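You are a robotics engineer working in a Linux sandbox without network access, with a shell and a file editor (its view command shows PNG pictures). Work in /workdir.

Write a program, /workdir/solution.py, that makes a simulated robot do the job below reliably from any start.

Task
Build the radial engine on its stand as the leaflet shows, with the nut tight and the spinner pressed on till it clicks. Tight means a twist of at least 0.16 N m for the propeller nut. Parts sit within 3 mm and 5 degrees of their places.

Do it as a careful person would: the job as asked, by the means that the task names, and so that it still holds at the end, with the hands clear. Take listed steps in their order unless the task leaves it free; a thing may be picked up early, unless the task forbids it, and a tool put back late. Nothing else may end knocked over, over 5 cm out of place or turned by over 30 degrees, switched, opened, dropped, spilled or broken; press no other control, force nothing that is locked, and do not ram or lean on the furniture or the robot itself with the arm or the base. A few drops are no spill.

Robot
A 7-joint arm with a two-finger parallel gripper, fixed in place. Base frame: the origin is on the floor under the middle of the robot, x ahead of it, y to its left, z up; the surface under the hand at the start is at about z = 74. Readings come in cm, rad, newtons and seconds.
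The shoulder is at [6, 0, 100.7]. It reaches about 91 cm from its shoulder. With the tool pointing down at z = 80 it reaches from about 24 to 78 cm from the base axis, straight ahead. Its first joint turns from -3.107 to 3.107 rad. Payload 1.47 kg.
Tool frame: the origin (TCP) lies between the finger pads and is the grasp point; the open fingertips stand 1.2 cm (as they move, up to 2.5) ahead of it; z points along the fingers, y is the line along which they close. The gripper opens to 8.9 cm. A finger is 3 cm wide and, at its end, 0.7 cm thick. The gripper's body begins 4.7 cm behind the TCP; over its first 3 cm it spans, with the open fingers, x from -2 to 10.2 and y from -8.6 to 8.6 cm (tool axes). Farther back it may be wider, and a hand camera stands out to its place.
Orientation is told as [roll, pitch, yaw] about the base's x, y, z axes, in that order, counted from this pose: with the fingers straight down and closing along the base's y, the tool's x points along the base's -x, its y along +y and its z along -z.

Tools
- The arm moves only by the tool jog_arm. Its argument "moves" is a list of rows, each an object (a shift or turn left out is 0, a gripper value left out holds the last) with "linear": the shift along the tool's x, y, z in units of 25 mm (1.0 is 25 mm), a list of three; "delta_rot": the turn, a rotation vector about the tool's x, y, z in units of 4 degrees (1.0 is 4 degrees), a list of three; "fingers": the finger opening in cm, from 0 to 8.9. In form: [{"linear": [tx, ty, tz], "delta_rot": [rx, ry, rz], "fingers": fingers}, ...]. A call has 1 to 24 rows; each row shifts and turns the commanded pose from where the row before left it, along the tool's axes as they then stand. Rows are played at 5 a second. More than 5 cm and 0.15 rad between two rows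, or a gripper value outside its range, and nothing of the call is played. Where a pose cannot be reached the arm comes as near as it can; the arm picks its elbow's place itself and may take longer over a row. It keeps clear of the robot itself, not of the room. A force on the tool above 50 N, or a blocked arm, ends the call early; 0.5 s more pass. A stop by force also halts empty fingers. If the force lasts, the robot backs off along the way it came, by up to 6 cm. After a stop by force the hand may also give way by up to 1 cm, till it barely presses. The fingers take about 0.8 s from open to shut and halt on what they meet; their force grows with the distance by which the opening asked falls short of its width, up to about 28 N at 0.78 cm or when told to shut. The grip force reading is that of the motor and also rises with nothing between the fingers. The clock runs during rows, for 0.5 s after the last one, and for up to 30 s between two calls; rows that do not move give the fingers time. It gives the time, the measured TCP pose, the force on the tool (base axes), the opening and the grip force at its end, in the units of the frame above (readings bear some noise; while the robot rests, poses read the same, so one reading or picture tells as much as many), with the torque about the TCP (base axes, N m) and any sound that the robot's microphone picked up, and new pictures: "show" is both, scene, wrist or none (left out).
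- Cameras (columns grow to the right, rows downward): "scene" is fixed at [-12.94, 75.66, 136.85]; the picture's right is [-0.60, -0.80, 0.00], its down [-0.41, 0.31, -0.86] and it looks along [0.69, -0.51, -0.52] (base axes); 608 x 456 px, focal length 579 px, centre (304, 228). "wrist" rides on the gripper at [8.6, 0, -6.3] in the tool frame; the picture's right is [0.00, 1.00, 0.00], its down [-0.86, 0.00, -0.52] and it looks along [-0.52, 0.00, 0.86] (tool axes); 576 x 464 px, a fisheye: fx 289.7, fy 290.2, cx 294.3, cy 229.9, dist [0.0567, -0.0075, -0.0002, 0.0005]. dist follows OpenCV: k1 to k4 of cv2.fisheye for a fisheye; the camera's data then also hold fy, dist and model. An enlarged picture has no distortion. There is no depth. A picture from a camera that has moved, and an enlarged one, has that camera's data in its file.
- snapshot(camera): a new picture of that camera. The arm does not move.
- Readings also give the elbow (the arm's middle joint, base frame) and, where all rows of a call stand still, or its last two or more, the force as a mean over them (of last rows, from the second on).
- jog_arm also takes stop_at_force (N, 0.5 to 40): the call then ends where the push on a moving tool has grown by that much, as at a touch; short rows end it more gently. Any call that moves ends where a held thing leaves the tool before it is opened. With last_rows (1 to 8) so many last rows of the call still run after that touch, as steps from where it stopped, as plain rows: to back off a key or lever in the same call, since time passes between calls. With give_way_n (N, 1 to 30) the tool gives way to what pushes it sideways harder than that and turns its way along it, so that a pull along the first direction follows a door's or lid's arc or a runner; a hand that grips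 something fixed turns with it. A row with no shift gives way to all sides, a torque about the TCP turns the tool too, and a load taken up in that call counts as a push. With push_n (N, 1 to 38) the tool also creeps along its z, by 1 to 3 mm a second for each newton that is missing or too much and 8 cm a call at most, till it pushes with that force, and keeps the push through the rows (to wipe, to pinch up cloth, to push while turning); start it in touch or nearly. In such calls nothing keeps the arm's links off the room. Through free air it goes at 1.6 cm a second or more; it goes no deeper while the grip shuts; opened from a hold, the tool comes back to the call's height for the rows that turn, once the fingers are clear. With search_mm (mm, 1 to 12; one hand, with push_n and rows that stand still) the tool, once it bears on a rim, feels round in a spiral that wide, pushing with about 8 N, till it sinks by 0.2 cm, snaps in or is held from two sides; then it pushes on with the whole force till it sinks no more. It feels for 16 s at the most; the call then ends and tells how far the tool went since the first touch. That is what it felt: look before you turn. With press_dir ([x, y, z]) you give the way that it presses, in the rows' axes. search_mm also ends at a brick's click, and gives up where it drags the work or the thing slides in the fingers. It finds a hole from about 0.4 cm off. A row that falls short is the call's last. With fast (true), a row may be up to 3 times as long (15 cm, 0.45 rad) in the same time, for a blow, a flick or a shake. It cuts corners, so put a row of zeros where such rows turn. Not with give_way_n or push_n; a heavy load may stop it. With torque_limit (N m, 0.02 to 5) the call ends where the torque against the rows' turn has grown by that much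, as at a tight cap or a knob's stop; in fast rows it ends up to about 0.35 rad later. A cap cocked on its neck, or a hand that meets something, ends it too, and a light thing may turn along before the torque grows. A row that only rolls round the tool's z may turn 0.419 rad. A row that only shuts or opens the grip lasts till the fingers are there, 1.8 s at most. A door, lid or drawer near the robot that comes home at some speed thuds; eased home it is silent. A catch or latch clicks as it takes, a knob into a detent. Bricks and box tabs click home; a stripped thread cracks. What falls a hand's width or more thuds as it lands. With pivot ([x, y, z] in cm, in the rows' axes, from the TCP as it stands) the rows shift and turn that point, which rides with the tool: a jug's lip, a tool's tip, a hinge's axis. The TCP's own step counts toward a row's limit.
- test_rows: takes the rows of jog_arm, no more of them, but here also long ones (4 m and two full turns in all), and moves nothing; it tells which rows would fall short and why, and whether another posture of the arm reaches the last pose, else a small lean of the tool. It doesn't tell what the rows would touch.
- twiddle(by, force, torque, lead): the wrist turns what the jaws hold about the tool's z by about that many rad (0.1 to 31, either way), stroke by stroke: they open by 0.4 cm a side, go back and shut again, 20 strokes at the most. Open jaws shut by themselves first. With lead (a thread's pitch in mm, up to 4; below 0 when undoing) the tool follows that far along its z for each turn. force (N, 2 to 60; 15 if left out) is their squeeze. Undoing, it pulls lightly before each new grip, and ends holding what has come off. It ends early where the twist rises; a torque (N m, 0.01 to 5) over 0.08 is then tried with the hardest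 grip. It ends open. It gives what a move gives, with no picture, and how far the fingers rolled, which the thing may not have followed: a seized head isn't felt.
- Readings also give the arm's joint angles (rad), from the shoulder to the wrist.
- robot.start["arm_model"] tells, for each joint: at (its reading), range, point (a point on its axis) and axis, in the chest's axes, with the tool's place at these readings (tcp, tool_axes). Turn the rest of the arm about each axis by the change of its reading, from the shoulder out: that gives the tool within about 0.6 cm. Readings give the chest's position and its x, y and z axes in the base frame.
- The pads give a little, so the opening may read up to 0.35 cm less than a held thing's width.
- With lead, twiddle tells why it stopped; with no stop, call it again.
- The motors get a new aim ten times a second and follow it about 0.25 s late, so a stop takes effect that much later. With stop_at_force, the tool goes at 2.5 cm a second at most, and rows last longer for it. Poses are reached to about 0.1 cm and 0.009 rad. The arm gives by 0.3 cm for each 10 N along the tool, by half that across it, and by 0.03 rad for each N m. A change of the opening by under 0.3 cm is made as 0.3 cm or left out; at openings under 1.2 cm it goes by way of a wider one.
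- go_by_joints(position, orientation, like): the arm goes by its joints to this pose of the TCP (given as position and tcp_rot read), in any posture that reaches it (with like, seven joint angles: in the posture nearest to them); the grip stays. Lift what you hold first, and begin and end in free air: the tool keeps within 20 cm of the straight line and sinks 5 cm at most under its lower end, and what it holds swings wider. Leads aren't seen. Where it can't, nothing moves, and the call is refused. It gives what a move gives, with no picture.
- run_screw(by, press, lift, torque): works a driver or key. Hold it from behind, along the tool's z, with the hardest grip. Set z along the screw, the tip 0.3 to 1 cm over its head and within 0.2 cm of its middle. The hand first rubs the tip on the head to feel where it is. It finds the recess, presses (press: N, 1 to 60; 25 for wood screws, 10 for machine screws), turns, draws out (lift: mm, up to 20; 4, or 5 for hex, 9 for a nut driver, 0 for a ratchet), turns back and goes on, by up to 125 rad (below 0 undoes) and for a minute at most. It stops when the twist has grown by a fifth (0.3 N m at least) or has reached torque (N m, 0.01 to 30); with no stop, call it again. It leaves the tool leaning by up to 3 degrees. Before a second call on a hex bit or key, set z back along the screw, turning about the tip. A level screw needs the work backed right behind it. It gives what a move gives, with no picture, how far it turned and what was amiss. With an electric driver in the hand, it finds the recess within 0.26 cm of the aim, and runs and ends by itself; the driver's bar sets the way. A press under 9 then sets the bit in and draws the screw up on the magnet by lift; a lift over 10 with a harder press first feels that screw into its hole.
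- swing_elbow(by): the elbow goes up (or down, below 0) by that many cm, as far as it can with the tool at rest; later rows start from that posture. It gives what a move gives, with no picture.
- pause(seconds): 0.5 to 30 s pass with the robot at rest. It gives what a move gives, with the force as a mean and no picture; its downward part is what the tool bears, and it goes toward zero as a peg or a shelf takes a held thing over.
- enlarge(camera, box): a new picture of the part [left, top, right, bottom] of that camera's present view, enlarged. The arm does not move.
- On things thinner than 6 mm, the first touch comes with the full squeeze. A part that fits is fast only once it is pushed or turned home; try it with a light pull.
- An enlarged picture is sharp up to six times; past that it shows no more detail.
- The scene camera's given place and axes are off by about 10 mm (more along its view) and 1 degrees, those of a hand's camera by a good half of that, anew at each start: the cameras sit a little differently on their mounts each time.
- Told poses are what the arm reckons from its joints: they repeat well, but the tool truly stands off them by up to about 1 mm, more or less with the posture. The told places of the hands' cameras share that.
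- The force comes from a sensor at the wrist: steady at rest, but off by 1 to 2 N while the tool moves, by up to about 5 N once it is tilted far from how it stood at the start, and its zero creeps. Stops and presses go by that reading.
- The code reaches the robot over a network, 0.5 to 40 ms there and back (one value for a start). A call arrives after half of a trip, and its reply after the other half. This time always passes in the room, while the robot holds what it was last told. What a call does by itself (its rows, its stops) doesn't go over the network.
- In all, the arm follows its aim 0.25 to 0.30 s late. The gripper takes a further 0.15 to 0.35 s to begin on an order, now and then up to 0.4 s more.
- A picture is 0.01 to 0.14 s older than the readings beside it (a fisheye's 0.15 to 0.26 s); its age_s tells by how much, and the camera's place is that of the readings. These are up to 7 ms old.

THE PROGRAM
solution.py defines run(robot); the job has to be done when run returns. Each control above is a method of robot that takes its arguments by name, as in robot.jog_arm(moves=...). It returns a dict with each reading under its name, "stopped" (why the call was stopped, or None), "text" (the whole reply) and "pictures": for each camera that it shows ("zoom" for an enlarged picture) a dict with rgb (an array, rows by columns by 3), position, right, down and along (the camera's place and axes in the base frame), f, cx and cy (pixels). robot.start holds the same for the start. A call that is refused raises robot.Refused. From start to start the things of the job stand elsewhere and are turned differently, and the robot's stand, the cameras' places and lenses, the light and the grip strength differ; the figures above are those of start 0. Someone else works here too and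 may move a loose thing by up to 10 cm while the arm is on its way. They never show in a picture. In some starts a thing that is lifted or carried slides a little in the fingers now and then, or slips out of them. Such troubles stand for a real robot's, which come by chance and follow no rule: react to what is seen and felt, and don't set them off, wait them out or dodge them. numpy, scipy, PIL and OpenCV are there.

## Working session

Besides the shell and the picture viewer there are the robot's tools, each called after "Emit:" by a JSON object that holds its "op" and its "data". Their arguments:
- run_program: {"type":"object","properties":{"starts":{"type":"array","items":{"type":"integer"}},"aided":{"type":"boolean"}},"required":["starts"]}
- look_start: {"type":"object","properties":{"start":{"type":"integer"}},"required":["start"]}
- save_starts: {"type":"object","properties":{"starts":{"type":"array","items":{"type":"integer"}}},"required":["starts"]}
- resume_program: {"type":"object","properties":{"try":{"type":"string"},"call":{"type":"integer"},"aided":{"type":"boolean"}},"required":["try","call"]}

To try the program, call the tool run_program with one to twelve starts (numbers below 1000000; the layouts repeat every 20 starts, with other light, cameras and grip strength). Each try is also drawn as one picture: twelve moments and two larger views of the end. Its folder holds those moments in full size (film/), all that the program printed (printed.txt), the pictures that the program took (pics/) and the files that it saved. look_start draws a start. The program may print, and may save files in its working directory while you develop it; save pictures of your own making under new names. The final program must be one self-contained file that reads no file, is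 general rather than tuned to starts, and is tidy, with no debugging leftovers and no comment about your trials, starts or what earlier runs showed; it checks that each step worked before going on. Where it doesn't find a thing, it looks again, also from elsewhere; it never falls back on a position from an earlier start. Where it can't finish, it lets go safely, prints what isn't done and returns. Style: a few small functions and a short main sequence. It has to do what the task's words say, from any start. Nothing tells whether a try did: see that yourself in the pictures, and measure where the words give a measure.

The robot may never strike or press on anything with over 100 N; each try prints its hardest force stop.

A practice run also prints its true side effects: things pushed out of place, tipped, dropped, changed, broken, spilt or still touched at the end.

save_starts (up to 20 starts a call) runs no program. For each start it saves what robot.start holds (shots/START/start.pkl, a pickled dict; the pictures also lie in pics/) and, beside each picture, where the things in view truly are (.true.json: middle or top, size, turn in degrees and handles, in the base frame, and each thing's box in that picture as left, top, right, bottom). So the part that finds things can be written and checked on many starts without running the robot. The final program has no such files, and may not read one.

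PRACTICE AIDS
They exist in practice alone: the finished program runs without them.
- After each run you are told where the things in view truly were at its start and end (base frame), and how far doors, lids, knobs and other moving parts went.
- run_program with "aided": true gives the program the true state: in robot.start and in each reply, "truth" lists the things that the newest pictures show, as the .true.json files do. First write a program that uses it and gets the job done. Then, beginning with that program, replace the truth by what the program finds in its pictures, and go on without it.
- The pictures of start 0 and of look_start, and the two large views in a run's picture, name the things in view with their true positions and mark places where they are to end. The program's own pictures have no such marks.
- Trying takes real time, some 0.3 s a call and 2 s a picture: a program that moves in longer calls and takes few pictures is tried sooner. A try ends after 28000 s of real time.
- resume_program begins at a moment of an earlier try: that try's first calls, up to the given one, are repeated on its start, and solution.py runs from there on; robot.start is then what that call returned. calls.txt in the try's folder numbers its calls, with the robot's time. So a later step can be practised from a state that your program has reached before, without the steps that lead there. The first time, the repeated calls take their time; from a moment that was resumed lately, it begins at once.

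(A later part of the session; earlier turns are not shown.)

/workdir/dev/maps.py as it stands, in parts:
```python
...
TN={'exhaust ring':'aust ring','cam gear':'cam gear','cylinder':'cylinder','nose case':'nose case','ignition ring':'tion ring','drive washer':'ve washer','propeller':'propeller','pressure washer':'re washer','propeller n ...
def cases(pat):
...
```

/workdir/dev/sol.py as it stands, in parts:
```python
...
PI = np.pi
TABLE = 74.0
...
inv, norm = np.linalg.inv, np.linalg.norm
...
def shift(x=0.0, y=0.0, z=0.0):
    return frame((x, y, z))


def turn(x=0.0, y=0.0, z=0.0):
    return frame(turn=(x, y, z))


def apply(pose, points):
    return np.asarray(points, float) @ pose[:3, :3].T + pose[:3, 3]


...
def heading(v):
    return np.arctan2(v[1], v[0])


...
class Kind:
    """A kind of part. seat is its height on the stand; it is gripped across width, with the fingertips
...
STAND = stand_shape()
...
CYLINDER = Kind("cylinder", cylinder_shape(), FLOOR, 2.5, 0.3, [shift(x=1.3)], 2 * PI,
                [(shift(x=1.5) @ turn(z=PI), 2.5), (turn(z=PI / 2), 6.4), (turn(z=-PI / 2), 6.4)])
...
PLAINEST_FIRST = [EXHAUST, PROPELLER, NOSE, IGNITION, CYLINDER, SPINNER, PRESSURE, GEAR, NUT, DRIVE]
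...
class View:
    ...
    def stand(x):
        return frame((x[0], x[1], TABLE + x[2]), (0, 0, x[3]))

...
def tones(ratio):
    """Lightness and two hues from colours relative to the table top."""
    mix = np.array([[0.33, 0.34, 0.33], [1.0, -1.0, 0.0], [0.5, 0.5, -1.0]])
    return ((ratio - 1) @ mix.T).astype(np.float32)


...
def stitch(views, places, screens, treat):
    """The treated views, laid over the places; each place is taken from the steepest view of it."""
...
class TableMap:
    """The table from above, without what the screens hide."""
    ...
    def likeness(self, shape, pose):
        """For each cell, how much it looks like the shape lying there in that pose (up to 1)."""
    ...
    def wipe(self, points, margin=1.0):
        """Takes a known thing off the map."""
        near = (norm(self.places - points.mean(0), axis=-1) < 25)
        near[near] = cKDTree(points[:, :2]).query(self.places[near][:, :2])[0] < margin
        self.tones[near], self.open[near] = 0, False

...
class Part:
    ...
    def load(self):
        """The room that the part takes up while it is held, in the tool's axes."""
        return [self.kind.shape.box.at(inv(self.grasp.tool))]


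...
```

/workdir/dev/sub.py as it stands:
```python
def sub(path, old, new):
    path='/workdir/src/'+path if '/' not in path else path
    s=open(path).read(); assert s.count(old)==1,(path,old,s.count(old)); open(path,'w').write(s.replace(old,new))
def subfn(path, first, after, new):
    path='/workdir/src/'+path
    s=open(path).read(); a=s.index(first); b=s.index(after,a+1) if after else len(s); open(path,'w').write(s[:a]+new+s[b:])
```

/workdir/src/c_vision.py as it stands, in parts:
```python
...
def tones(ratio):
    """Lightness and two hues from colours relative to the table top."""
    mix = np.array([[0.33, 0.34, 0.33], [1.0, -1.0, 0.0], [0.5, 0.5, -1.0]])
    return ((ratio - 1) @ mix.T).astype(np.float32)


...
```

```bash
cd /workdir && cat dev/maps.py dev/t16.py | head -80; grep -E "TRUTH|find_parts" runs/043_start56/log.txt | cut -c1-800
```

```text
from fits import *
import re, time
K={k.name:k for k in ORDER}
TN={'exhaust ring':'aust ring','cam gear':'cam gear','cylinder':'cylinder','nose case':'nose case','ignition ring':'tion ring','drive washer':'ve washer','propeller':'propeller','pressure washer':'re washer','propeller nut':'eller nut','spinner':'spinner'}
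def cases(pat):
    for d in sorted(glob.glob(f'/workdir/runs/{pat}*')):
        if not os.path.exists(d+'/points.pkl'): continue
        P=[]
        with open(d+'/points.pkl','rb') as f:
            while True:
                try: P.append(pickle.load(f))
                except EOFError: break
        W=sorted([p for p in glob.glob(d+'/pics/*wrist.png') if not os.path.basename(p).startswith('000_')],key=lambda p:int(os.path.basename(p).split('_')[0]))
        T=[(int(l[1:].split()[0]),l) for l in open(d+'/log.txt') if 'TRUTH' in l]
        if len(W)!=6*len(T): print('skip',d,len(W),len(T)); continue
        for i,(n,l) in enumerate(T):
            p=[p for p in P if p['n']==n]
            if not p: continue
            p=p[0]; truth=[(a.strip(),np.array(eval(b))) for a,b in re.findall(r'([a-z ]+)(\[.*?\])/',l.split('TRUTH')[1])]
            if not truth:
                if p['built'] or i: continue
                truth=[(t['name'][-9:].strip(),np.array(t['centre'])) for c in ('scene','wrist') for t in json.load(open(f"/workdir/shots/{int(d.split('start')[1])%20}/pics/000_{c}.true.json"))['things']]
            b=Bench(p['bearing']); b.front,b.stand=p['front'],p['stand']; b.leaflet=Block(*p['leaflet'][:2],pose=p['leaflet'][2]); b.built=[Part(K[a],c) for a,c in p['built']]
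            yield os.path.basename(d),n,b,[View(loadpic(w),p['mount']) for w in W[6*i:6*i+6]],truth
if __name__=='__main__':
    tot=bad=0
    for pat in sys.argv[1:]:
        for d,n,b,views,truth in cases(pat):
            t=time.time(); find_parts(b,views); out=[]
            for k in dict.fromkeys(ORDER[len(b.built):]):
                got=[p for p in b.loose if p.kind is k]
                if len(got)<ORDER[len(b.built):].count(k): out.append(f'MISSING {k.name}')
                for p in got:
                    e=min([norm(p.pose[:2,3]-c[:2]) for a,c in truth if a==TN[k.name]]+[99]); tot+=1
                    if e>1.3: out.append(f'{k.name} {p.pose[:2,3]} off {e:.1f}')
            bad+=len(out)
            if out: print(d,n,len(b.built),str(out)[:200],flush=True)
    print(tot,bad)
from maps import *
for pat in sys.argv[1:]:
  for d,n,b,views,truth in cases(pat):
    T=TableMap(views,b.front,[b.leaflet]); M=[T.likeness(k.shape,turn()) for k in (GEAR,NUT)]+[T.bores()]
    out=[]
    for name in ('cam gear','eller nut','ve washer'):
        c=[c for a,c in truth if a==name]
        if not c: out.append('-'); continue
        near=norm(T.places[...,:2]-c[0][:2],axis=-1)<1.0
        out.append(' '.join(f'{m[near].max():.2f}' for m in M))
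    print(d[-7:],' | '.join(out),flush=True)
[35 t62]   TRUTH aust ring[60.1, 19.8, 74.7]/0 cam gear[47.5, 13.8, 75.7]/0 nose case[70.4, 12.1, 75.5]/0 tion ring[62.8, 1.5, 74.5]/0 ve washer[50.4, 7.0, 74.5]/0 propeller[33.2, 53.7, 74.6]/0 re washer[57.6, 7.5, 74.4]/0  cylinder[20.2, 34.5, 75.2]/0  cylinder[14.7, 50.7, 75.2]/0  cylinder[24.1, 52.5, 75.2]/0  cylinder[33.4, 37.8, 75.2]/0  cylinder[40.3, 16.5, 75.2]/0  cylinder[31.0, 67.5, 75.2]/0  cylinder[30.2, 24.6, 75.2]/0 eller nut[70.1, 26.1, 74.5]/0 spinner[70.7, -1.4, 75.4]/0
[35 t62] find_parts (5.6s) exhaust rin[60.4 19.9] propeller[33.3 53.9] nose case[70.4 12.1] ignition ri[63.1  1.7] cylinder[24.2 52.5] cylinder[15.  50.9] cylinder[31.1 67.6] cylinder[-18.9  70.4] cylinder[20.1 34.5] cylinder[30.4 24.7] cylinder[34.  37.6] spinner[70.9 -1.3] pressure wa[57.8  7.5] cam gear[70.3 26.1] propeller n[47.7 14. ] drive washe[50.6  7.1]
[104 t201]   TRUTH aust ring[43.9, 29.8, 76.3]/0 cam gear[47.5, 13.8, 75.7]/0 nose case[70.4, 12.1, 75.5]/0 tion ring[62.8, 1.5, 74.5]/0 ve washer[50.4, 7.0, 74.5]/0 propeller[33.2, 53.7, 74.6]/0 re washer[57.6, 7.5, 74.4]/0  cylinder[20.2, 34.5, 75.2]/0  cylinder[14.7, 50.7, 75.2]/0  cylinder[24.1, 52.5, 75.2]/0  cylinder[33.4, 37.8, 75.2]/0  cylinder[40.3, 16.5, 75.2]/0  cylinder[31.0, 67.5, 75.2]/0  cylinder[30.2, 24.6, 75.2]/0 eller nut[70.1, 26.1, 74.5]/0 spinner[70.7, -1.4, 75.4]/0
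[104 t201] find_parts (5.7s) propeller[33.3 53.9] nose case[70.4 12.1] ignition ri[62.9  1.5] cylinder[20.4 34.5] cylinder[30.6 24.6] cylinder[14.9 50.8] cylinder[33.8 37.7] cylinder[40.6 16.2] cylinder[31.  67.4] cylinder[24.2 52.5] spinner[70.9 -1.3] pressure wa[57.8  7.5] cam gear[47.8 13.8] propeller n[70.2 26.3] drive washe[50.6  7.1]
[152 t297]   TRUTH aust ring[43.9, 29.8, 76.3]/0 cam gear[54.1, 16.1, 75.7]/0 nose case[70.4, 12.1, 75.5]/0 tion ring[62.8, 1.5, 74.5]/0 ve washer[50.4, 7.0, 74.5]/0 propeller[33.2, 53.7, 74.6]/0 re washer[57.6, 7.5, 74.4]/0  cylinder[20.2, 34.5, 75.2]/0  cylinder[14.7, 50.7, 75.2]/0  cylinder[24.1, 52.5, 75.2]/0  cylinder[33.4, 37.8, 75.2]/0  cylinder[40.3, 16.5, 75.2]/0  cylinder[31.0, 67.5, 75.2]/0  cylinder[30.2, 24.6, 75.2]/0 eller nut[70.1, 26.1, 74.5]/0 spinner[70.7, -1.4, 75.4]/0
[152 t297] find_parts (5.3s) propeller[33.3 53.9] nose case[70.4 12.1] ignition ri[63.1  1.7] cylinder[24.3 52.6] cylinder[31.1 67.6] cylinder[-18.5  70.9] cylinder[15.  50.9] cylinder[20.1 34.5] cylinder[30.4 24.7] cylinder[34.  37.6] spinner[70.9 -1.3] pressure wa[58.   7.6] cam gear[54.5 16.2] propeller n[70.3 26.1] drive washe[50.6  7.1]
[390 t699]   TRUTH aust ring[43.9, 29.8, 76.3]/0 cam gear[43.9, 29.7, 79.3]/0 nose case[70.4, 12.1, 75.5]/0 tion ring[62.8, 1.5, 74.5]/0 ve washer[50.4, 7.0, 74.5]/0 propeller[33.2, 53.7, 74.6]/0 re washer[57.6, 7.5, 74.4]/0  cylinder[49.6, 29.0, 78.7]/2  cylinder[42.0, 24.2, 78.7]/2  cylinder[46.9, 24.8, 78.7]/2  cylinder[47.9, 33.8, 78.7]/2  cylinder[40.3, 16.5, 75.2]/0  cylinder[43.2, 35.4, 78.7]/2  cylinder[38.9, 32.7, 78.7]/2 eller nut[70.1, 26.1, 74.5]/0 spinner[70.7, -1.4, 75.4]/0
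[390 t699] find_parts (5.4s) propeller[33.3 53.9] nose case[70.4 12.1] ignition ri[63.1  1.7] cylinder[40.7 16.1] spinner[70.9 -1.3] pressure wa[57.8  7.5] propeller n[70.2 26.3] drive washe[50.6  7.1]
```

```bash
cd /workdir/dev && cat > t17.py <<'EOF'
from maps import *
ims=[]
for pat in sys.argv[1:]:
  for d,n,b,views,truth in cases(pat):
    T=TableMap(views,b.front,[b.leaflet])
    rgb=stitch(views,T.places,[b.leaflet],lambda im:im).astype(np.uint8)
    tn=np.clip(128+T.tones[...,0]*160,0,255).astype(np.uint8)
    sc=np.array([T.likeness(CYLINDER.shape,turn(z=y)) for y in np.arange(0,2*PI,0.22)]).max(0)
    out=[]
    for a,c in truth:
        if a=='cylinder' and c[2]<76:
            near=norm(T.places[...,:2]-c[:2],axis=-1)<1.0; out.append(f'{c[:2]}:{sc[near].max():.2f}')
    far=np.ones(sc.shape,bool)
    for a,c in truth: far&=norm(T.places[...,:2]-c[:2],axis=-1)>7
    far&=T.open; far&=norm(T.places[...,:2]-b.stand[:2,3],axis=-1)>10
    i=np.unravel_index((sc*far).argmax(),sc.shape)
    print(d,n,*out,'| best false',T.places[i][:2].round(1),sc[i].round(2))
    ims.append(np.hstack([rgb,np.dstack([tn]*3)])[::-1,::-1])
Image.fromarray(np.vstack(ims[:4])).save('/workdir/v/a.png')
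EOF
python t17.py 043_start56 043_start60 2>&1 | cut -c1-300 | head -20
```

```text
043_start56 35 [20.2 34.5]:0.88 [14.7 50.7]:0.90 [24.1 52.5]:0.92 [33.4 37.8]:0.86 [40.3 16.5]:0.83 [31.  67.5]:0.89 [30.2 24.6]:0.88 | best false [-18.9  70.4] 0.88
043_start56 104 [20.2 34.5]:0.92 [14.7 50.7]:0.90 [24.1 52.5]:0.86 [33.4 37.8]:0.88 [40.3 16.5]:0.86 [31.  67.5]:0.85 [30.2 24.6]:0.90 | best false [-11.4  74.2] 0.79
043_start56 152 [20.2 34.5]:0.87 [14.7 50.7]:0.89 [24.1 52.5]:0.92 [33.4 37.8]:0.85 [40.3 16.5]:0.82 [31.  67.5]:0.90 [30.2 24.6]:0.87 | best false [-18.5  70.9] 0.89
043_start56 390 [40.3 16.5]:0.83 | best false [-18.9  70.4] 0.88
043_start60 35 [40.9  7.2]:0.82 [64.9 22.6]:0.90 [42.8 31.7]:0.90 [39.2 44.2]:0.90 [64.  31.5]:0.86 [54.8 62.3]:0.82 [62.8 46.5]:0.81 | best false [77.6  4.6] 0.79
043_start60 137 [40.9  7.2]:0.84 [63.9 13. ]:0.91 [42.8 31.7]:0.91 [39.2 44.2]:0.89 [64.  31.5]:0.88 [54.8 62.3]:0.79 [62.8 46.5]:0.80 | best false [77.4  4.2] 0.79
043_start60 347 [54.8 62.3]:0.84 | best false [78.   4.8] 0.79
```

View /workdir/v/a.png

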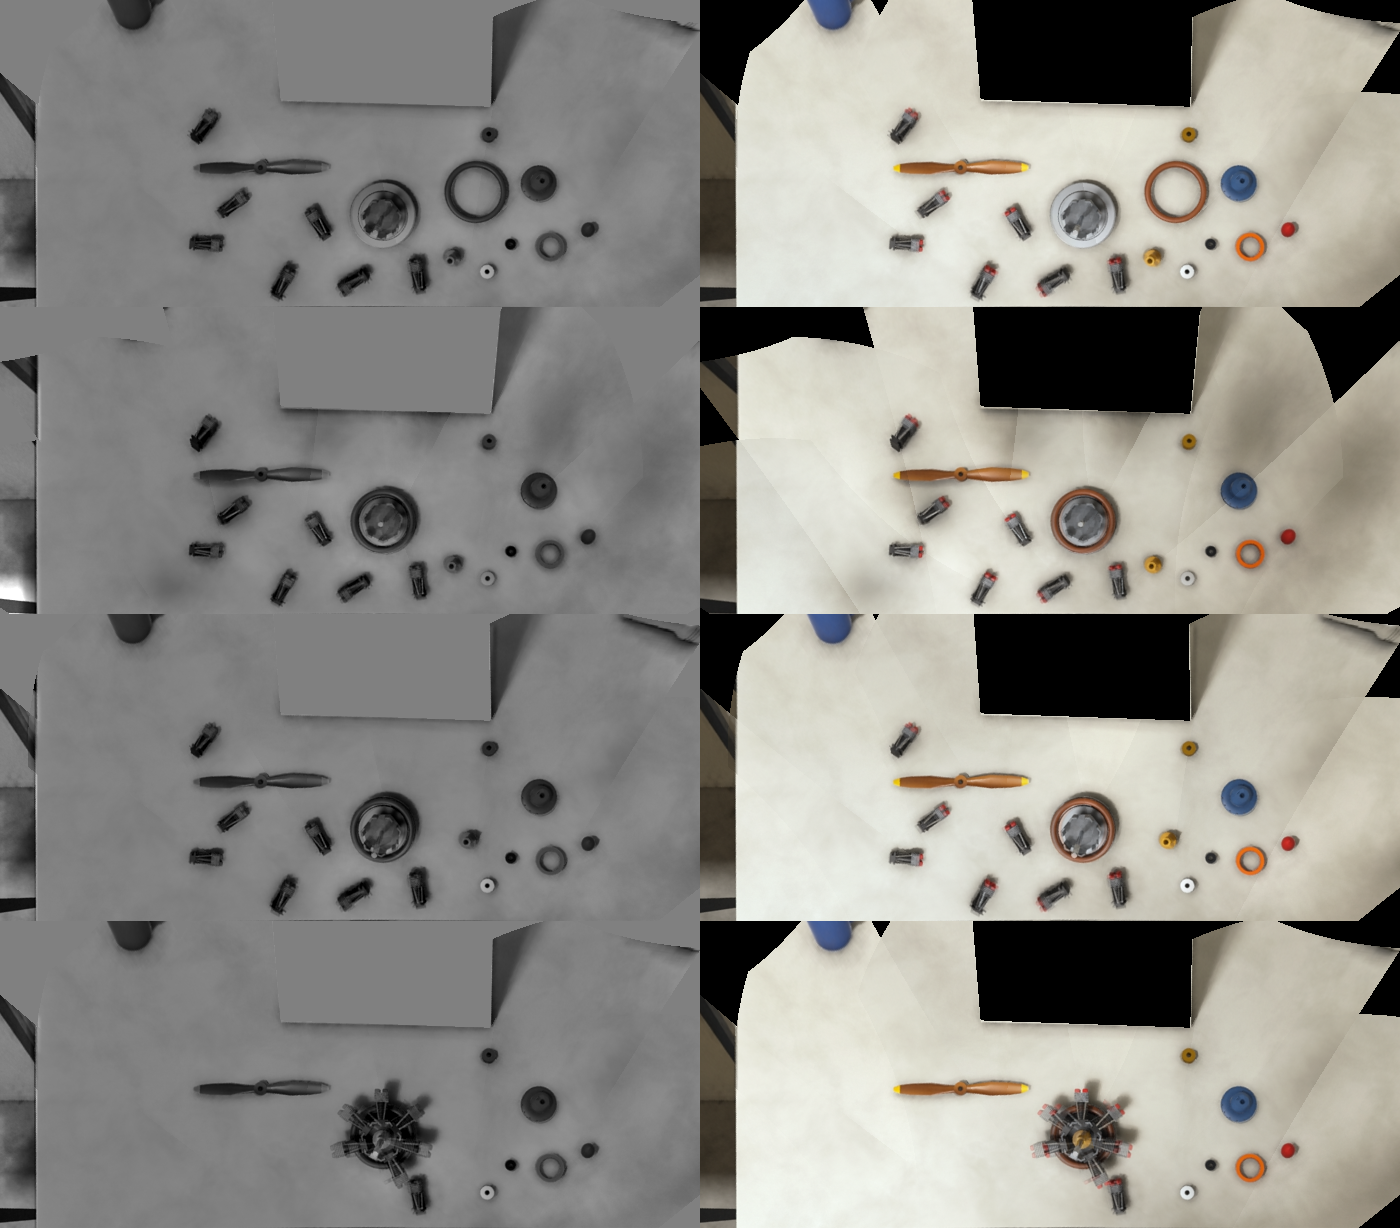

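```bash
cd /workdir/dev && cat > t18.py <<'EOF'
from maps import *
def lik(self, shape, pose):
        points = apply(pose, shape.skin)
        order = np.argsort(points[:, 2])
        cells = np.round(points[order, :2] / self.CELL).astype(int)
        half = np.abs(cells).max() + 6
        template, window = np.zeros((2 * half + 1,) * 2 + (3,), np.float32), np.zeros((2 * half + 1,) * 2, np.float32)
        template[tuple((cells + half).T)], window[tuple((cells + half).T)] = tones(shape.colours[order]), 1
        template = cv2.GaussianBlur(template, (0, 0), 0.8)
        window = cv2.dilate(window, cv2.getStructuringElement(cv2.MORPH_ELLIPSE, (11, 11)))
        C=[cv2.filter2D(self.tones[..., k], -1, template[..., k], borderType=cv2.BORDER_CONSTANT) for k in range(3)]
        E=[cv2.filter2D(self.tones[..., k]**2, -1, window, borderType=cv2.BORDER_CONSTANT)+(template[...,k]**2).sum() for k in range(3)]
        return np.array([2*(C[0]+w*C[1]+v*C[2])/(E[0]+w*E[1]+v*E[2]) for w,v in ((1,1),(4,1),(4,4),(9,1))])
for pat in sys.argv[1:]:
  for d,n,b,views,truth in cases(pat):
    if len(b.built)>7: continue
    T=TableMap(views,b.front,[b.leaflet])
    foot = b.leaflet.points(0.5); T.wipe(foot[foot[:, 2] < TABLE + 3], 1.2); T.wipe(apply(b.stand, STAND.cloud), 3.5)
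    sc=np.array([lik(T,CYLINDER.shape,turn(z=y)) for y in np.arange(0,2*PI,0.22)]).max(0)
    out=[]
    for a,c in truth:
        if a=='cylinder' and c[2]<76:
            near=norm(T.places[...,:2]-c[:2],axis=-1)<1.0; out.append(sc[:,near].max(1))
    far=T.open.copy()
    for a,c in truth: far&=norm(T.places[...,:2]-c[:2],axis=-1)>(15 if a=='propeller' else 7 if a in('cylinder','aust ring','nose case') else 0)
    far&=norm(T.places[...,:2]-b.stand[:2,3],axis=-1)>10
    print(d[-7:],n,np.min(out,0),(sc*far).reshape(4,-1).max(1),flush=True)
EOF
timeout 560 python t18.py 043_ 041_ 2>&1 | cut -c1-200 | head -60
```

```text
start55 36 [0.81 0.8  0.8  0.8 ] [0.78 0.71 0.69 0.62]
start56 35 [0.83 0.83 0.83 0.84] [0.88 0.84 0.83 0.77]
start56 104 [0.85 0.85 0.84 0.84] [0.79 0.75 0.72 0.69]
start56 152 [0.82 0.82 0.81 0.82] [0.89 0.84 0.82 0.76]
start57 35 [0.82 0.82 0.82 0.82] [0.76 0.7  0.68 0.63]
start58 35 [0.86 0.86 0.86 0.86] [0.79 0.74 0.71 0.67]
start59 35 [0.83 0.82 0.82 0.82] [0.81 0.76 0.74 0.7 ]
start59 162 [0.83 0.82 0.81 0.81] [0.78 0.72 0.71 0.65]
start60 35 [0.81 0.81 0.81 0.81] [0.8  0.76 0.74 0.69]
start60 137 [0.79 0.78 0.78 0.78] [0.81 0.75 0.73 0.68]
start61 35 [0.84 0.84 0.84 0.85] [0.73 0.68 0.61 0.61]
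start62 36 [0.84 0.81 0.8  0.8 ] [0.81 0.76 0.74 0.69]
start63 35 [0.86 0.85 0.85 0.85] [0.81 0.76 0.74 0.69]
start64 35 [0.84 0.82 0.81 0.8 ] [0.78 0.73 0.71 0.67]
start65 35 [0.81 0.81 0.8  0.81] [0.79 0.74 0.72 0.67]
start66 36 [0.84 0.83 0.82 0.82] [0.76 0.7  0.68 0.62]
start42 35 [0.83 0.79 0.79 0.78] [0.79 0.74 0.72 0.68]
start44 36 [0.84 0.84 0.84 0.84] [0.81 0.77 0.75 0.7 ]
start45 36 [0.81 0.81 0.81 0.81] [0.77 0.73 0.7  0.66]
start46 35 [0.84 0.83 0.83 0.83] [0.73 0.68 0.66 0.61]
start47 35 [0.84 0.85 0.84 0.84] [0.81 0.76 0.74 0.7 ]
start48 35 [0.85 0.82 0.82 0.81] [0.81 0.76 0.73 0.69]
start49 35 [0.85 0.84 0.84 0.84] [0.77 0.71 0.69 0.64]
start50 32 [0.86 0.85 0.84 0.85] [0.79 0.74 0.72 0.68]
start51 36 [0.83 0.81 0.81 0.81] [0.78 0.73 0.71 0.67]
start52 36 [0.83 0.83 0.82 0.83] [0.75 0.7  0.68 0.64]
start53 35 [0.81 0.81 0.81 0.81] [0.8  0.76 0.73 0.69]
start54 36 [0.86 0.85 0.85 0.85] [0.77 0.71 0.69 0.63]
```

```bash
cd /workdir/dev && cat > t19.py <<'EOF'
from maps import *
W=[(1,1),(4,1),(9,1),(16,1),(9,4),(16,4),(25,4)]
def lik(self, shape, pose):
        points = apply(pose, shape.skin)
        order = np.argsort(points[:, 2])
        cells = np.round(points[order, :2] / self.CELL).astype(int)
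        half = np.abs(cells).max() + 6
        template, window = np.zeros((2 * half + 1,) * 2 + (3,), np.float32), np.zeros((2 * half + 1,) * 2, np.float32)
        template[tuple((cells + half).T)], window[tuple((cells + half).T)] = tones(shape.colours[order]), 1
        template = cv2.GaussianBlur(template, (0, 0), 0.8)
        window = cv2.dilate(window, cv2.getStructuringElement(cv2.MORPH_ELLIPSE, (11, 11)))
        C=[cv2.filter2D(self.tones[..., k], -1, template[..., k], borderType=cv2.BORDER_CONSTANT) for k in range(3)]
        E=[cv2.filter2D(self.tones[..., k]**2, -1, window, borderType=cv2.BORDER_CONSTANT)+(template[...,k]**2).sum() for k in range(3)]
        return np.array([2*(C[0]+w*C[1]+v*C[2])/(E[0]+w*E[1]+v*E[2]) for w,v in W])
R={}
for pat in sys.argv[2:]:
  for d,n,b,views,truth in cases(pat):
    if len(b.built)>7: continue
    T=TableMap(views,b.front,[b.leaflet])
    foot = b.leaflet.points(0.5); T.wipe(foot[foot[:, 2] < TABLE + 3], 1.2)
    truth=[(a,c) for a,c in truth if norm(c[:2]-b.stand[:2,3])>7.5]+[('stand',b.stand[:3,3])]
    TN['stand']='stand'
    for k in [Kind('stand',STAND,0,0,0)]+PLAINEST_FIRST[:-1]:
        cs=[c for a,c in truth if a==TN[k.name]]
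        if not cs or (k.name=='stand' and b.built): 
            if k.name=='stand': T.wipe(apply(b.stand, STAND.cloud), 3.5)
            continue
        yaws = np.arange(0, k.period, 0.7 / k.shape.box.high[0]) if k.period else [0.0]
        S=np.array([lik(T,k.shape,turn(z=y)) for y in yaws]); sc=S.max(0)
        out=[]; far=T.open.copy()
        for c in cs:
            dist=norm(T.places[...,:2]-c[:2],axis=-1); near=dist<1.3; out.append(sc[:,near].max(1)); far&=dist>(6 if k.period else 3)
            cell=np.unravel_index((sc[0]*near).argmax(),near.shape)
            T.wipe(apply(shift(*T.places[cell][:2], TABLE) @ turn(z=heading(T.front[:, 0]) + yaws[S[:,0,*cell].argmax()]), k.shape.cloud),1.5 if k.name=='stand' else 1)
        R.setdefault(k.name,[]).append((np.min(out,0),(sc*far).reshape(len(W),-1).max(1)))
    pickle.dump(R,open(sys.argv[1],'wb'))
EOF
(timeout 570 python t19.py /tmp/a.pkl 043_ 2>&1 | tail -3 & timeout 570 python t19.py /tmp/b.pkl 041_ 2>&1 | tail -3; wait)
cat > t19b.py <<'EOF'
import pickle, numpy as np
np.set_printoptions(precision=2,suppress=True,linewidth=200)
A,B=[pickle.load(open(f'/tmp/{x}.pkl','rb')) for x in 'ab']
for k in A:
    r=np.array(A[k]+B.get(k,[])); print(f'{k:16s}',len(r),'min true',r[:,0].min(0),'min margin',(r[:,0]-r[:,1]).min(0),'mean margin',(r[:,0]-r[:,1]).mean(0))
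EOF
python t19b.py
```

```text
stand            24 min true [0.86 0.85 0.85 0.84 0.84 0.83 0.82] min margin [0.03 0.03 0.03 0.03 0.03 0.03 0.03] mean margin [0.06 0.06 0.06 0.06 0.07 0.07 0.07]
exhaust ring     24 min true [0.89 0.91 0.92 0.93 0.92 0.93 0.94] min margin [0.34 0.39 0.42 0.43 0.43 0.45 0.45] mean margin [0.43 0.47 0.5  0.52 0.51 0.52 0.53]
propeller        28 min true [0.82 0.84 0.85 0.86 0.85 0.86 0.86] min margin [0.11 0.12 0.13 0.14 0.14 0.14 0.14] mean margin [0.15 0.16 0.17 0.17 0.17 0.17 0.18]
nose case        28 min true [0.95 0.95 0.93 0.92 0.92 0.92 0.91] min margin [0.1  0.11 0.12 0.13 0.11 0.12 0.12] mean margin [0.3  0.32 0.33 0.34 0.34 0.35 0.35]
ignition ring    28 min true [0.67 0.68 0.69 0.69 0.69 0.69 0.69] min margin [0.3  0.3  0.3  0.3  0.33 0.32 0.31] mean margin [0.51 0.56 0.57 0.58 0.59 0.59 0.59]
cylinder         28 min true [0.8  0.79 0.78 0.77 0.77 0.77 0.77] min margin [-0.07 -0.03  0.06  0.14  0.07  0.15  0.11] mean margin [0.04 0.09 0.15 0.22 0.17 0.23 0.19]
spinner          28 min true [0.92 0.94 0.95 0.95 0.95 0.95 0.95] min margin [0.09 0.21 0.22 0.22 0.23 0.23 0.23] mean margin [0.15 0.24 0.27 0.29 0.26 0.27 0.29]
pressure washer  28 min true [0.94 0.94 0.94 0.94 0.94 0.94 0.93] min margin [0.16 0.16 0.16 0.17 0.17 0.18 0.18] mean margin [0.21 0.21 0.22 0.22 0.22 0.23 0.23]
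cam gear         26 min true [0.88 0.89 0.91 0.92 0.92 0.93 0.93] min margin [-0.04 -0.01  0.02  0.04  0.05  0.06  0.06] mean margin [0.04 0.06 0.09 0.11 0.09 0.11 0.12]
propeller nut    28 min true [0.82 0.83 0.86 0.86 0.88 0.89 0.89] min margin [0.39 0.42 0.38 0.35 0.54 0.54 0.52] mean margin [0.46 0.48 0.5  0.52 0.63 0.63 0.63]
```

```bash
cd /workdir/dev && python - <<'EOF'
from sub import *
sub('c_vision.py','''    """Lightness and two hues from colours relative to the table top."""
    mix = np.array([[0.33, 0.34, 0.33], [1.0, -1.0, 0.0], [0.5, 0.5, -1.0]])''','''    """Lightness and two hues from colours relative to the table top. Hues weigh more: shadows have none."""
    mix = np.array([[0.33, 0.34, 0.33], [4.0, -4.0, 0.0], [1.0, 1.0, -2.0]])''')
EOF
bash build.sh dev/debug.py; cat > t20.py <<'EOF'
from maps import *
for pat in sys.argv[1:]:
  for d,n,b,views,truth in cases(pat):
    if b.built: continue
    T=TableMap(views,b.front,[b.leaflet]); sc=T.likeness(STAND,turn())*T.open
    dist=norm(T.places[...,:2]-b.stand[:2,3],axis=-1); i=np.unravel_index((sc*(dist>8)).argmax(),sc.shape); j=np.unravel_index(sc.argmax(),sc.shape)
    print(d[-7:],f'{sc[dist<1.5].max():.2f} off {dist[j]:.1f} false {sc[i]:.2f}',apply(inv(b.front),T.places[i])[:2].round(0),flush=True)
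EOF
(timeout 570 python t20.py 043_ 041_ 2>&1 | cut -c1-200 | head -30 & timeout 570 python maps.py 043_ 041_ > /tmp/m.txt 2>&1; wait); cut -c1-250 /tmp/m.txt | head -20
```

```text
start55 0.88 off 1.3 false 0.53 [ 53. -28.]
start56 0.84 off 1.8 false 0.61 [ 55. -32.]
start57 0.91 off 1.4 false 0.56 [  6. -28.]
start58 0.90 off 1.0 false 0.58 [ 55. -24.]
start59 0.92 off 1.1 false 0.67 [55. -9.]
start60 0.90 off 1.3 false 0.69 [ 53. -16.]
start61 0.83 off 1.3 false 0.57 [46. 29.]
start62 0.92 off 1.1 false 0.64 [ 51. -22.]
start63 0.90 off 1.4 false 0.70 [56. -3.]
start64 0.92 off 1.1 false 0.68 [ 47. -13.]
start65 0.92 off 1.2 false 0.68 [ 56. -27.]
start66 0.91 off 1.4 false 0.56 [  9. -17.]
start42 0.91 off 1.2 false 0.63 [ 39. -62.]
start44 0.93 off 1.1 false 0.61 [ 55. -12.]
start45 0.92 off 1.3 false 0.67 [ 56. -27.]
start46 0.90 off 1.0 false 0.57 [  9. -13.]
start47 0.91 off 1.2 false 0.60 [ 56. -14.]
start48 0.90 off 1.1 false 0.63 [ 56. -21.]
start49 0.92 off 1.1 false 0.66 [ 56. -26.]
start50 0.95 off 0.7 false 0.58 [48. -7.]
start51 0.90 off 1.4 false 0.56 [ 32. -62.]
start52 0.88 off 1.1 false 0.57 [16. 24.]
start53 0.91 off 1.2 false 0.66 [ 52. -21.]
start54 0.92 off 1.2 false 0.50 [24. -7.]
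477 0
```

```bash
cd /workdir && grep -hE "STOP" runs/0[2-4]*/log.txt | sed -E 's/^\[[0-9]+ t[0-9]+\] +//; s/[-0-9.]+/N/g' | cut -c1-110 | sort | uniq -c | sort -rn | head -12; grep -E "STOP.*(held|left|slip)" runs/*/log.txt | cut -c1-260 | head -30
```

```text
     48 STOP twiddle the twist at the wrist rose to the torque asked for [N, N, N] F [N, N, N]
     14 STOP jog_arm stopped in row N: the held thing left the tool; the commanded pose is now the measured one [N, N,
      3 STOP jog_arm stopped in row N: the arm was blocked (arm near the robot's body); the commanded pose is now the 
      2 STOP jog_arm stopped in row N: the force on the tool passed its limit at N N (the readings are from after the 
runs/016_start0/log.txt:[202 t307]   STOP jog_arm stopped in row 8: it sank and bears again, or is held from two sides; the commanded pose is now the measured one [56.23, 14.51, 80.4] F [1.0, -0.5, 0.8]
runs/016_start0/log.txt:[208 t328]   STOP jog_arm stopped in row 8: it sank and bears again, or is held from two sides; the commanded pose is now the measured one [56.42, 14.71, 80.57] F [-0.6, -1.5, 0.2]
runs/016_start0/log.txt:[214 t341]   STOP jog_arm stopped in row 8: it sank and bears again, or is held from two sides; the commanded pose is now the measured one [56.22, 14.61, 80.06] F [0.8, -0.4, 1.0]
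runs/016_start0/log.txt:[220 t350]   STOP jog_arm stopped in row 8: it sank and bears again, or is held from two sides; the commanded pose is now the measured one [56.16, 14.55, 80.01] F [0.5, -0.1, 1.2]
runs/016_start0/log.txt:[232 t386]   STOP jog_arm stopped in row 8: it sank and bears again, or is held from two sides; the commanded pose is now the measured one [56.62, 13.99, 78.06] F [0.4, -0.9, 1.2]
runs/016_start0/log.txt:[238 t400]   STOP jog_arm stopped in row 8: it sank and bears again, or is held from two sides; the commanded pose is now the measured one [56.16, 14.76, 79.36] F [0.4, 0.0, 1.6]
runs/021_start10/log.txt:[414 t652]   STOP jog_arm stopped in row 6: the held thing left the tool; the commanded pose is now the measured one [31.79, 63.66, 85.86] F [0.4, 0.5, -0.1]
runs/021_start9/log.txt:[402 t671]   STOP jog_arm stopped in row 7: the held thing left the tool; the commanded pose is now the measured one [18.54, 63.53, 83.85] F [-0.4, 0.1, -0.7]
runs/022_start13/log.txt:[529 t908]   STOP jog_arm stopped in row 5: the held thing left the tool; the commanded pose is now the measured one [43.86, 8.07, 83.62] F [-0.2, 0.1, -0.8]
runs/022_start6/log.txt:[268 t436]   STOP jog_arm stopped in row 9: the held thing left the tool; the commanded pose is now the measured one [58.35, 36.24, 81.17] F [-1.2, -0.1, 0.5]
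runs/022_start6/log.txt:[551 t947]   STOP jog_arm stopped in row 11: the held thing left the tool; the commanded pose is now the measured one [59.48, -13.52, 80.85] F [-0.9, -0.3, 0.3]
runs/027_start32/log.txt:[46 t100]   STOP jog_arm stopped in row 7: the held thing left the tool; the commanded pose is now the measured one [64.26, -2.25, 81.07] F [-0.3, 0.2, -0.3]
runs/027_start32/log.txt:[356 t620]   STOP jog_arm stopped in row 7: the held thing left the tool; the commanded pose is now the measured one [51.71, -27.04, 81.77] F [-0.4, 0.7, 0.1]
runs/027_start39/log.txt:[319 t538]   STOP jog_arm stopped in row 6: the held thing left the tool; the commanded pose is now the measured one [63.51, 7.85, 81.72] F [-0.3, -0.4, -0.9]
runs/041_start44/log.txt:[512 t912]   STOP jog_arm stopped in row 6: the held thing left the tool; the commanded pose is now the measured one [61.93, 38.47, 84.89] F [-0.2, -0.6, -0.3]
runs/041_start45/log.txt:[357 t628]   STOP jog_arm stopped in row 7: the held thing left the tool; the commanded pose is now the measured one [45.62, -16.68, 81.79] F [0.6, 0.0, 0.1]
runs/041_start48/log.txt:[331 t562]   STOP jog_arm stopped in row 11: the held thing left the tool; the commanded pose is now the measured one [48.77, -34.97, 81.73] F [0.0, 0.0, -0.4]
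runs/041_start49/log.txt:[552 t1091]   STOP jog_arm stopped in row 7: the held thing left the tool; the commanded pose is now the measured one [46.35, 27.23, 80.89] F [-0.2, -0.1, -0.9]
runs/041_start50/log.txt:[213 t359]   STOP jog_arm stopped in row 8: the held thing left the tool; the commanded pose is now the measured one [27.42, 54.33, 80.96] F [-0.1, -0.2, -0.3]
runs/041_start50/log.txt:[466 t848]   STOP jog_arm stopped in row 7: the held thing left the tool; the commanded pose is now the measured one [64.68, 28.3, 80.58] F [-0.2, -0.1, -0.5]
```

```bash
cd /workdir && awk 'length>116 {print FILENAME": "FNR": "length}' src/*.py; python -m pyflakes dev/sol.py 2>&1 | head; python -m pycodestyle --version; python --version; tail -c 120 src/a_base.py | od -c | tail -3; head -c 30 src/b_shapes.py | od -c | head -2; grep -n -B3 "^# -----" dev/sol.py | cut -c1-80 | head -50
```

```text
src/b_shapes.py: 153: 117
src/c_vision.py: 106: 117
src/c_vision.py: 148: 119
src/c_vision.py: 201: 119
src/c_vision.py: 204: 123
src/c_vision.py: 229: 118
src/c_vision.py: 271: 118
src/d_arm.py: 14: 120
src/d_arm.py: 108: 118
src/e_plan.py: 142: 121
src/f_job.py: 92: 118
src/f_job.py: 94: 118
src/f_job.py: 95: 117
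src/f_job.py: 106: 118
src/f_job.py: 128: 118
src/f_job.py: 185: 122
src/f_job.py: 326: 123
python3.13: No module named pyflakes
Python 3.13.15
0000140   ,       c   o   u   n   t       +       1   )       /       c
0000160   o   u   n   t   ]  \n  \n  \n
0000170
0000000   #       -   -   -   -   -   -   -   -   -   -   -   -   -   -
0000020   -   -   -   -   -   -   -   -   -   -   -   -   -   -
25-    """A step did not work."""
26-
27-
28:# ---------------------------------------------------------------- poses
--
78-    return [frame(way * s) @ a @ frame(turn=rotation * s) for s in np.arange(
79-
80-
81:# ---------------------------------------------------------------- models
--
307-PLAINEST_FIRST = [EXHAUST, PROPELLER, NOSE, IGNITION, CYLINDER, SPINNER, PRE
308-
309-
310:# ---------------------------------------------------------------- pictures
--
470-    return frame(fit.x[4:7], fit.x[7:]), stand(fit.x), 3 * np.sqrt(np.mean(f
471-
472-
473:# ---------------------------------------------------------------- the map o
--
618-    return LEAFLET.at(pose @ shift(y=across[np.correlate(darker, rules, "sam
619-
620-
621:# ---------------------------------------------------------------- the arm
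--
734-        return frame(point) @ turn(z=yaw) @ UPRIGHT @ turn(y=pitch) @ frame(
735-
736-
737:# ---------------------------------------------------------------- planning
--
949-    return min(bench.seats(part.kind, part.grasp), key=cost)
950-
951-
952:# ---------------------------------------------------------------- looking
--
1079-    return fit_part(arm, part.kind, yawed(part, 0.3), 1.0, (0.2, 0.2, 0.2, 
1080-
1081-
1082:# ---------------------------------------------------------------- handling
--
1165-    set_down(arm, bench, part, plan_set_down(bench, part, part.grasp))
1166-
1167-
1168:# ---------------------------------------------------------------- mounting
python3.13: No module named pycodestyle
```

```bash
cd /workdir && ls runs/043_start58 runs/043_start58/film | head -40; ls dev; du -sh runs; df -h /workdir | tail -1; tail -5 runs/043_start58/calls.txt | cut -c1-200
```

```text
runs/043_start58:
bench.pkl
calls.txt
film
film.png
fits.pkl
log.txt
pics
points.pkl
printed.txt
solution.py

runs/043_start58/film:
00_0s.png
01_48s.png
02_101s.png
03_147s.png
04_209s.png
05_295s.png
06_369s.png
07_510s.png
08_703s.png
09_881s.png
10_1054s.png
11_1226s.png
ba.py
build.sh
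debug.py
e1.py
e2.py
e3.py
e4.py
e5.py
e6.py
e7.py
fitround.py
fits.py
fitstand.py
geo.py
he0.npy
lf.pkl
lib0.py
maps.py
off.py
rect.py
resume.sh
ring.py
show.py
sol.py
sub.py
sum.sh
t1.py
t10.py
t11.py
t12.py
t13.py
t14.py
t15.py
t16.py
t17.py
t18.py
t19.py
t19b.py
t2.py
t20.py
t3.py
t4.py
t5.py
t6.py
t7.py
t8.py
t9.py
x1.py
x2.py
x3.py
x4.py
x5.py
x6.py
xr.py
xs.npy
3.3G	runs
/dev/vda        252G  4.8G   77G   6% /
596 1218.1 s jog_arm
597 1220.1 s jog_arm
598 1221.6 s pause
599 1221.6 s enlarge
600 1225.7 s jog_arm
```

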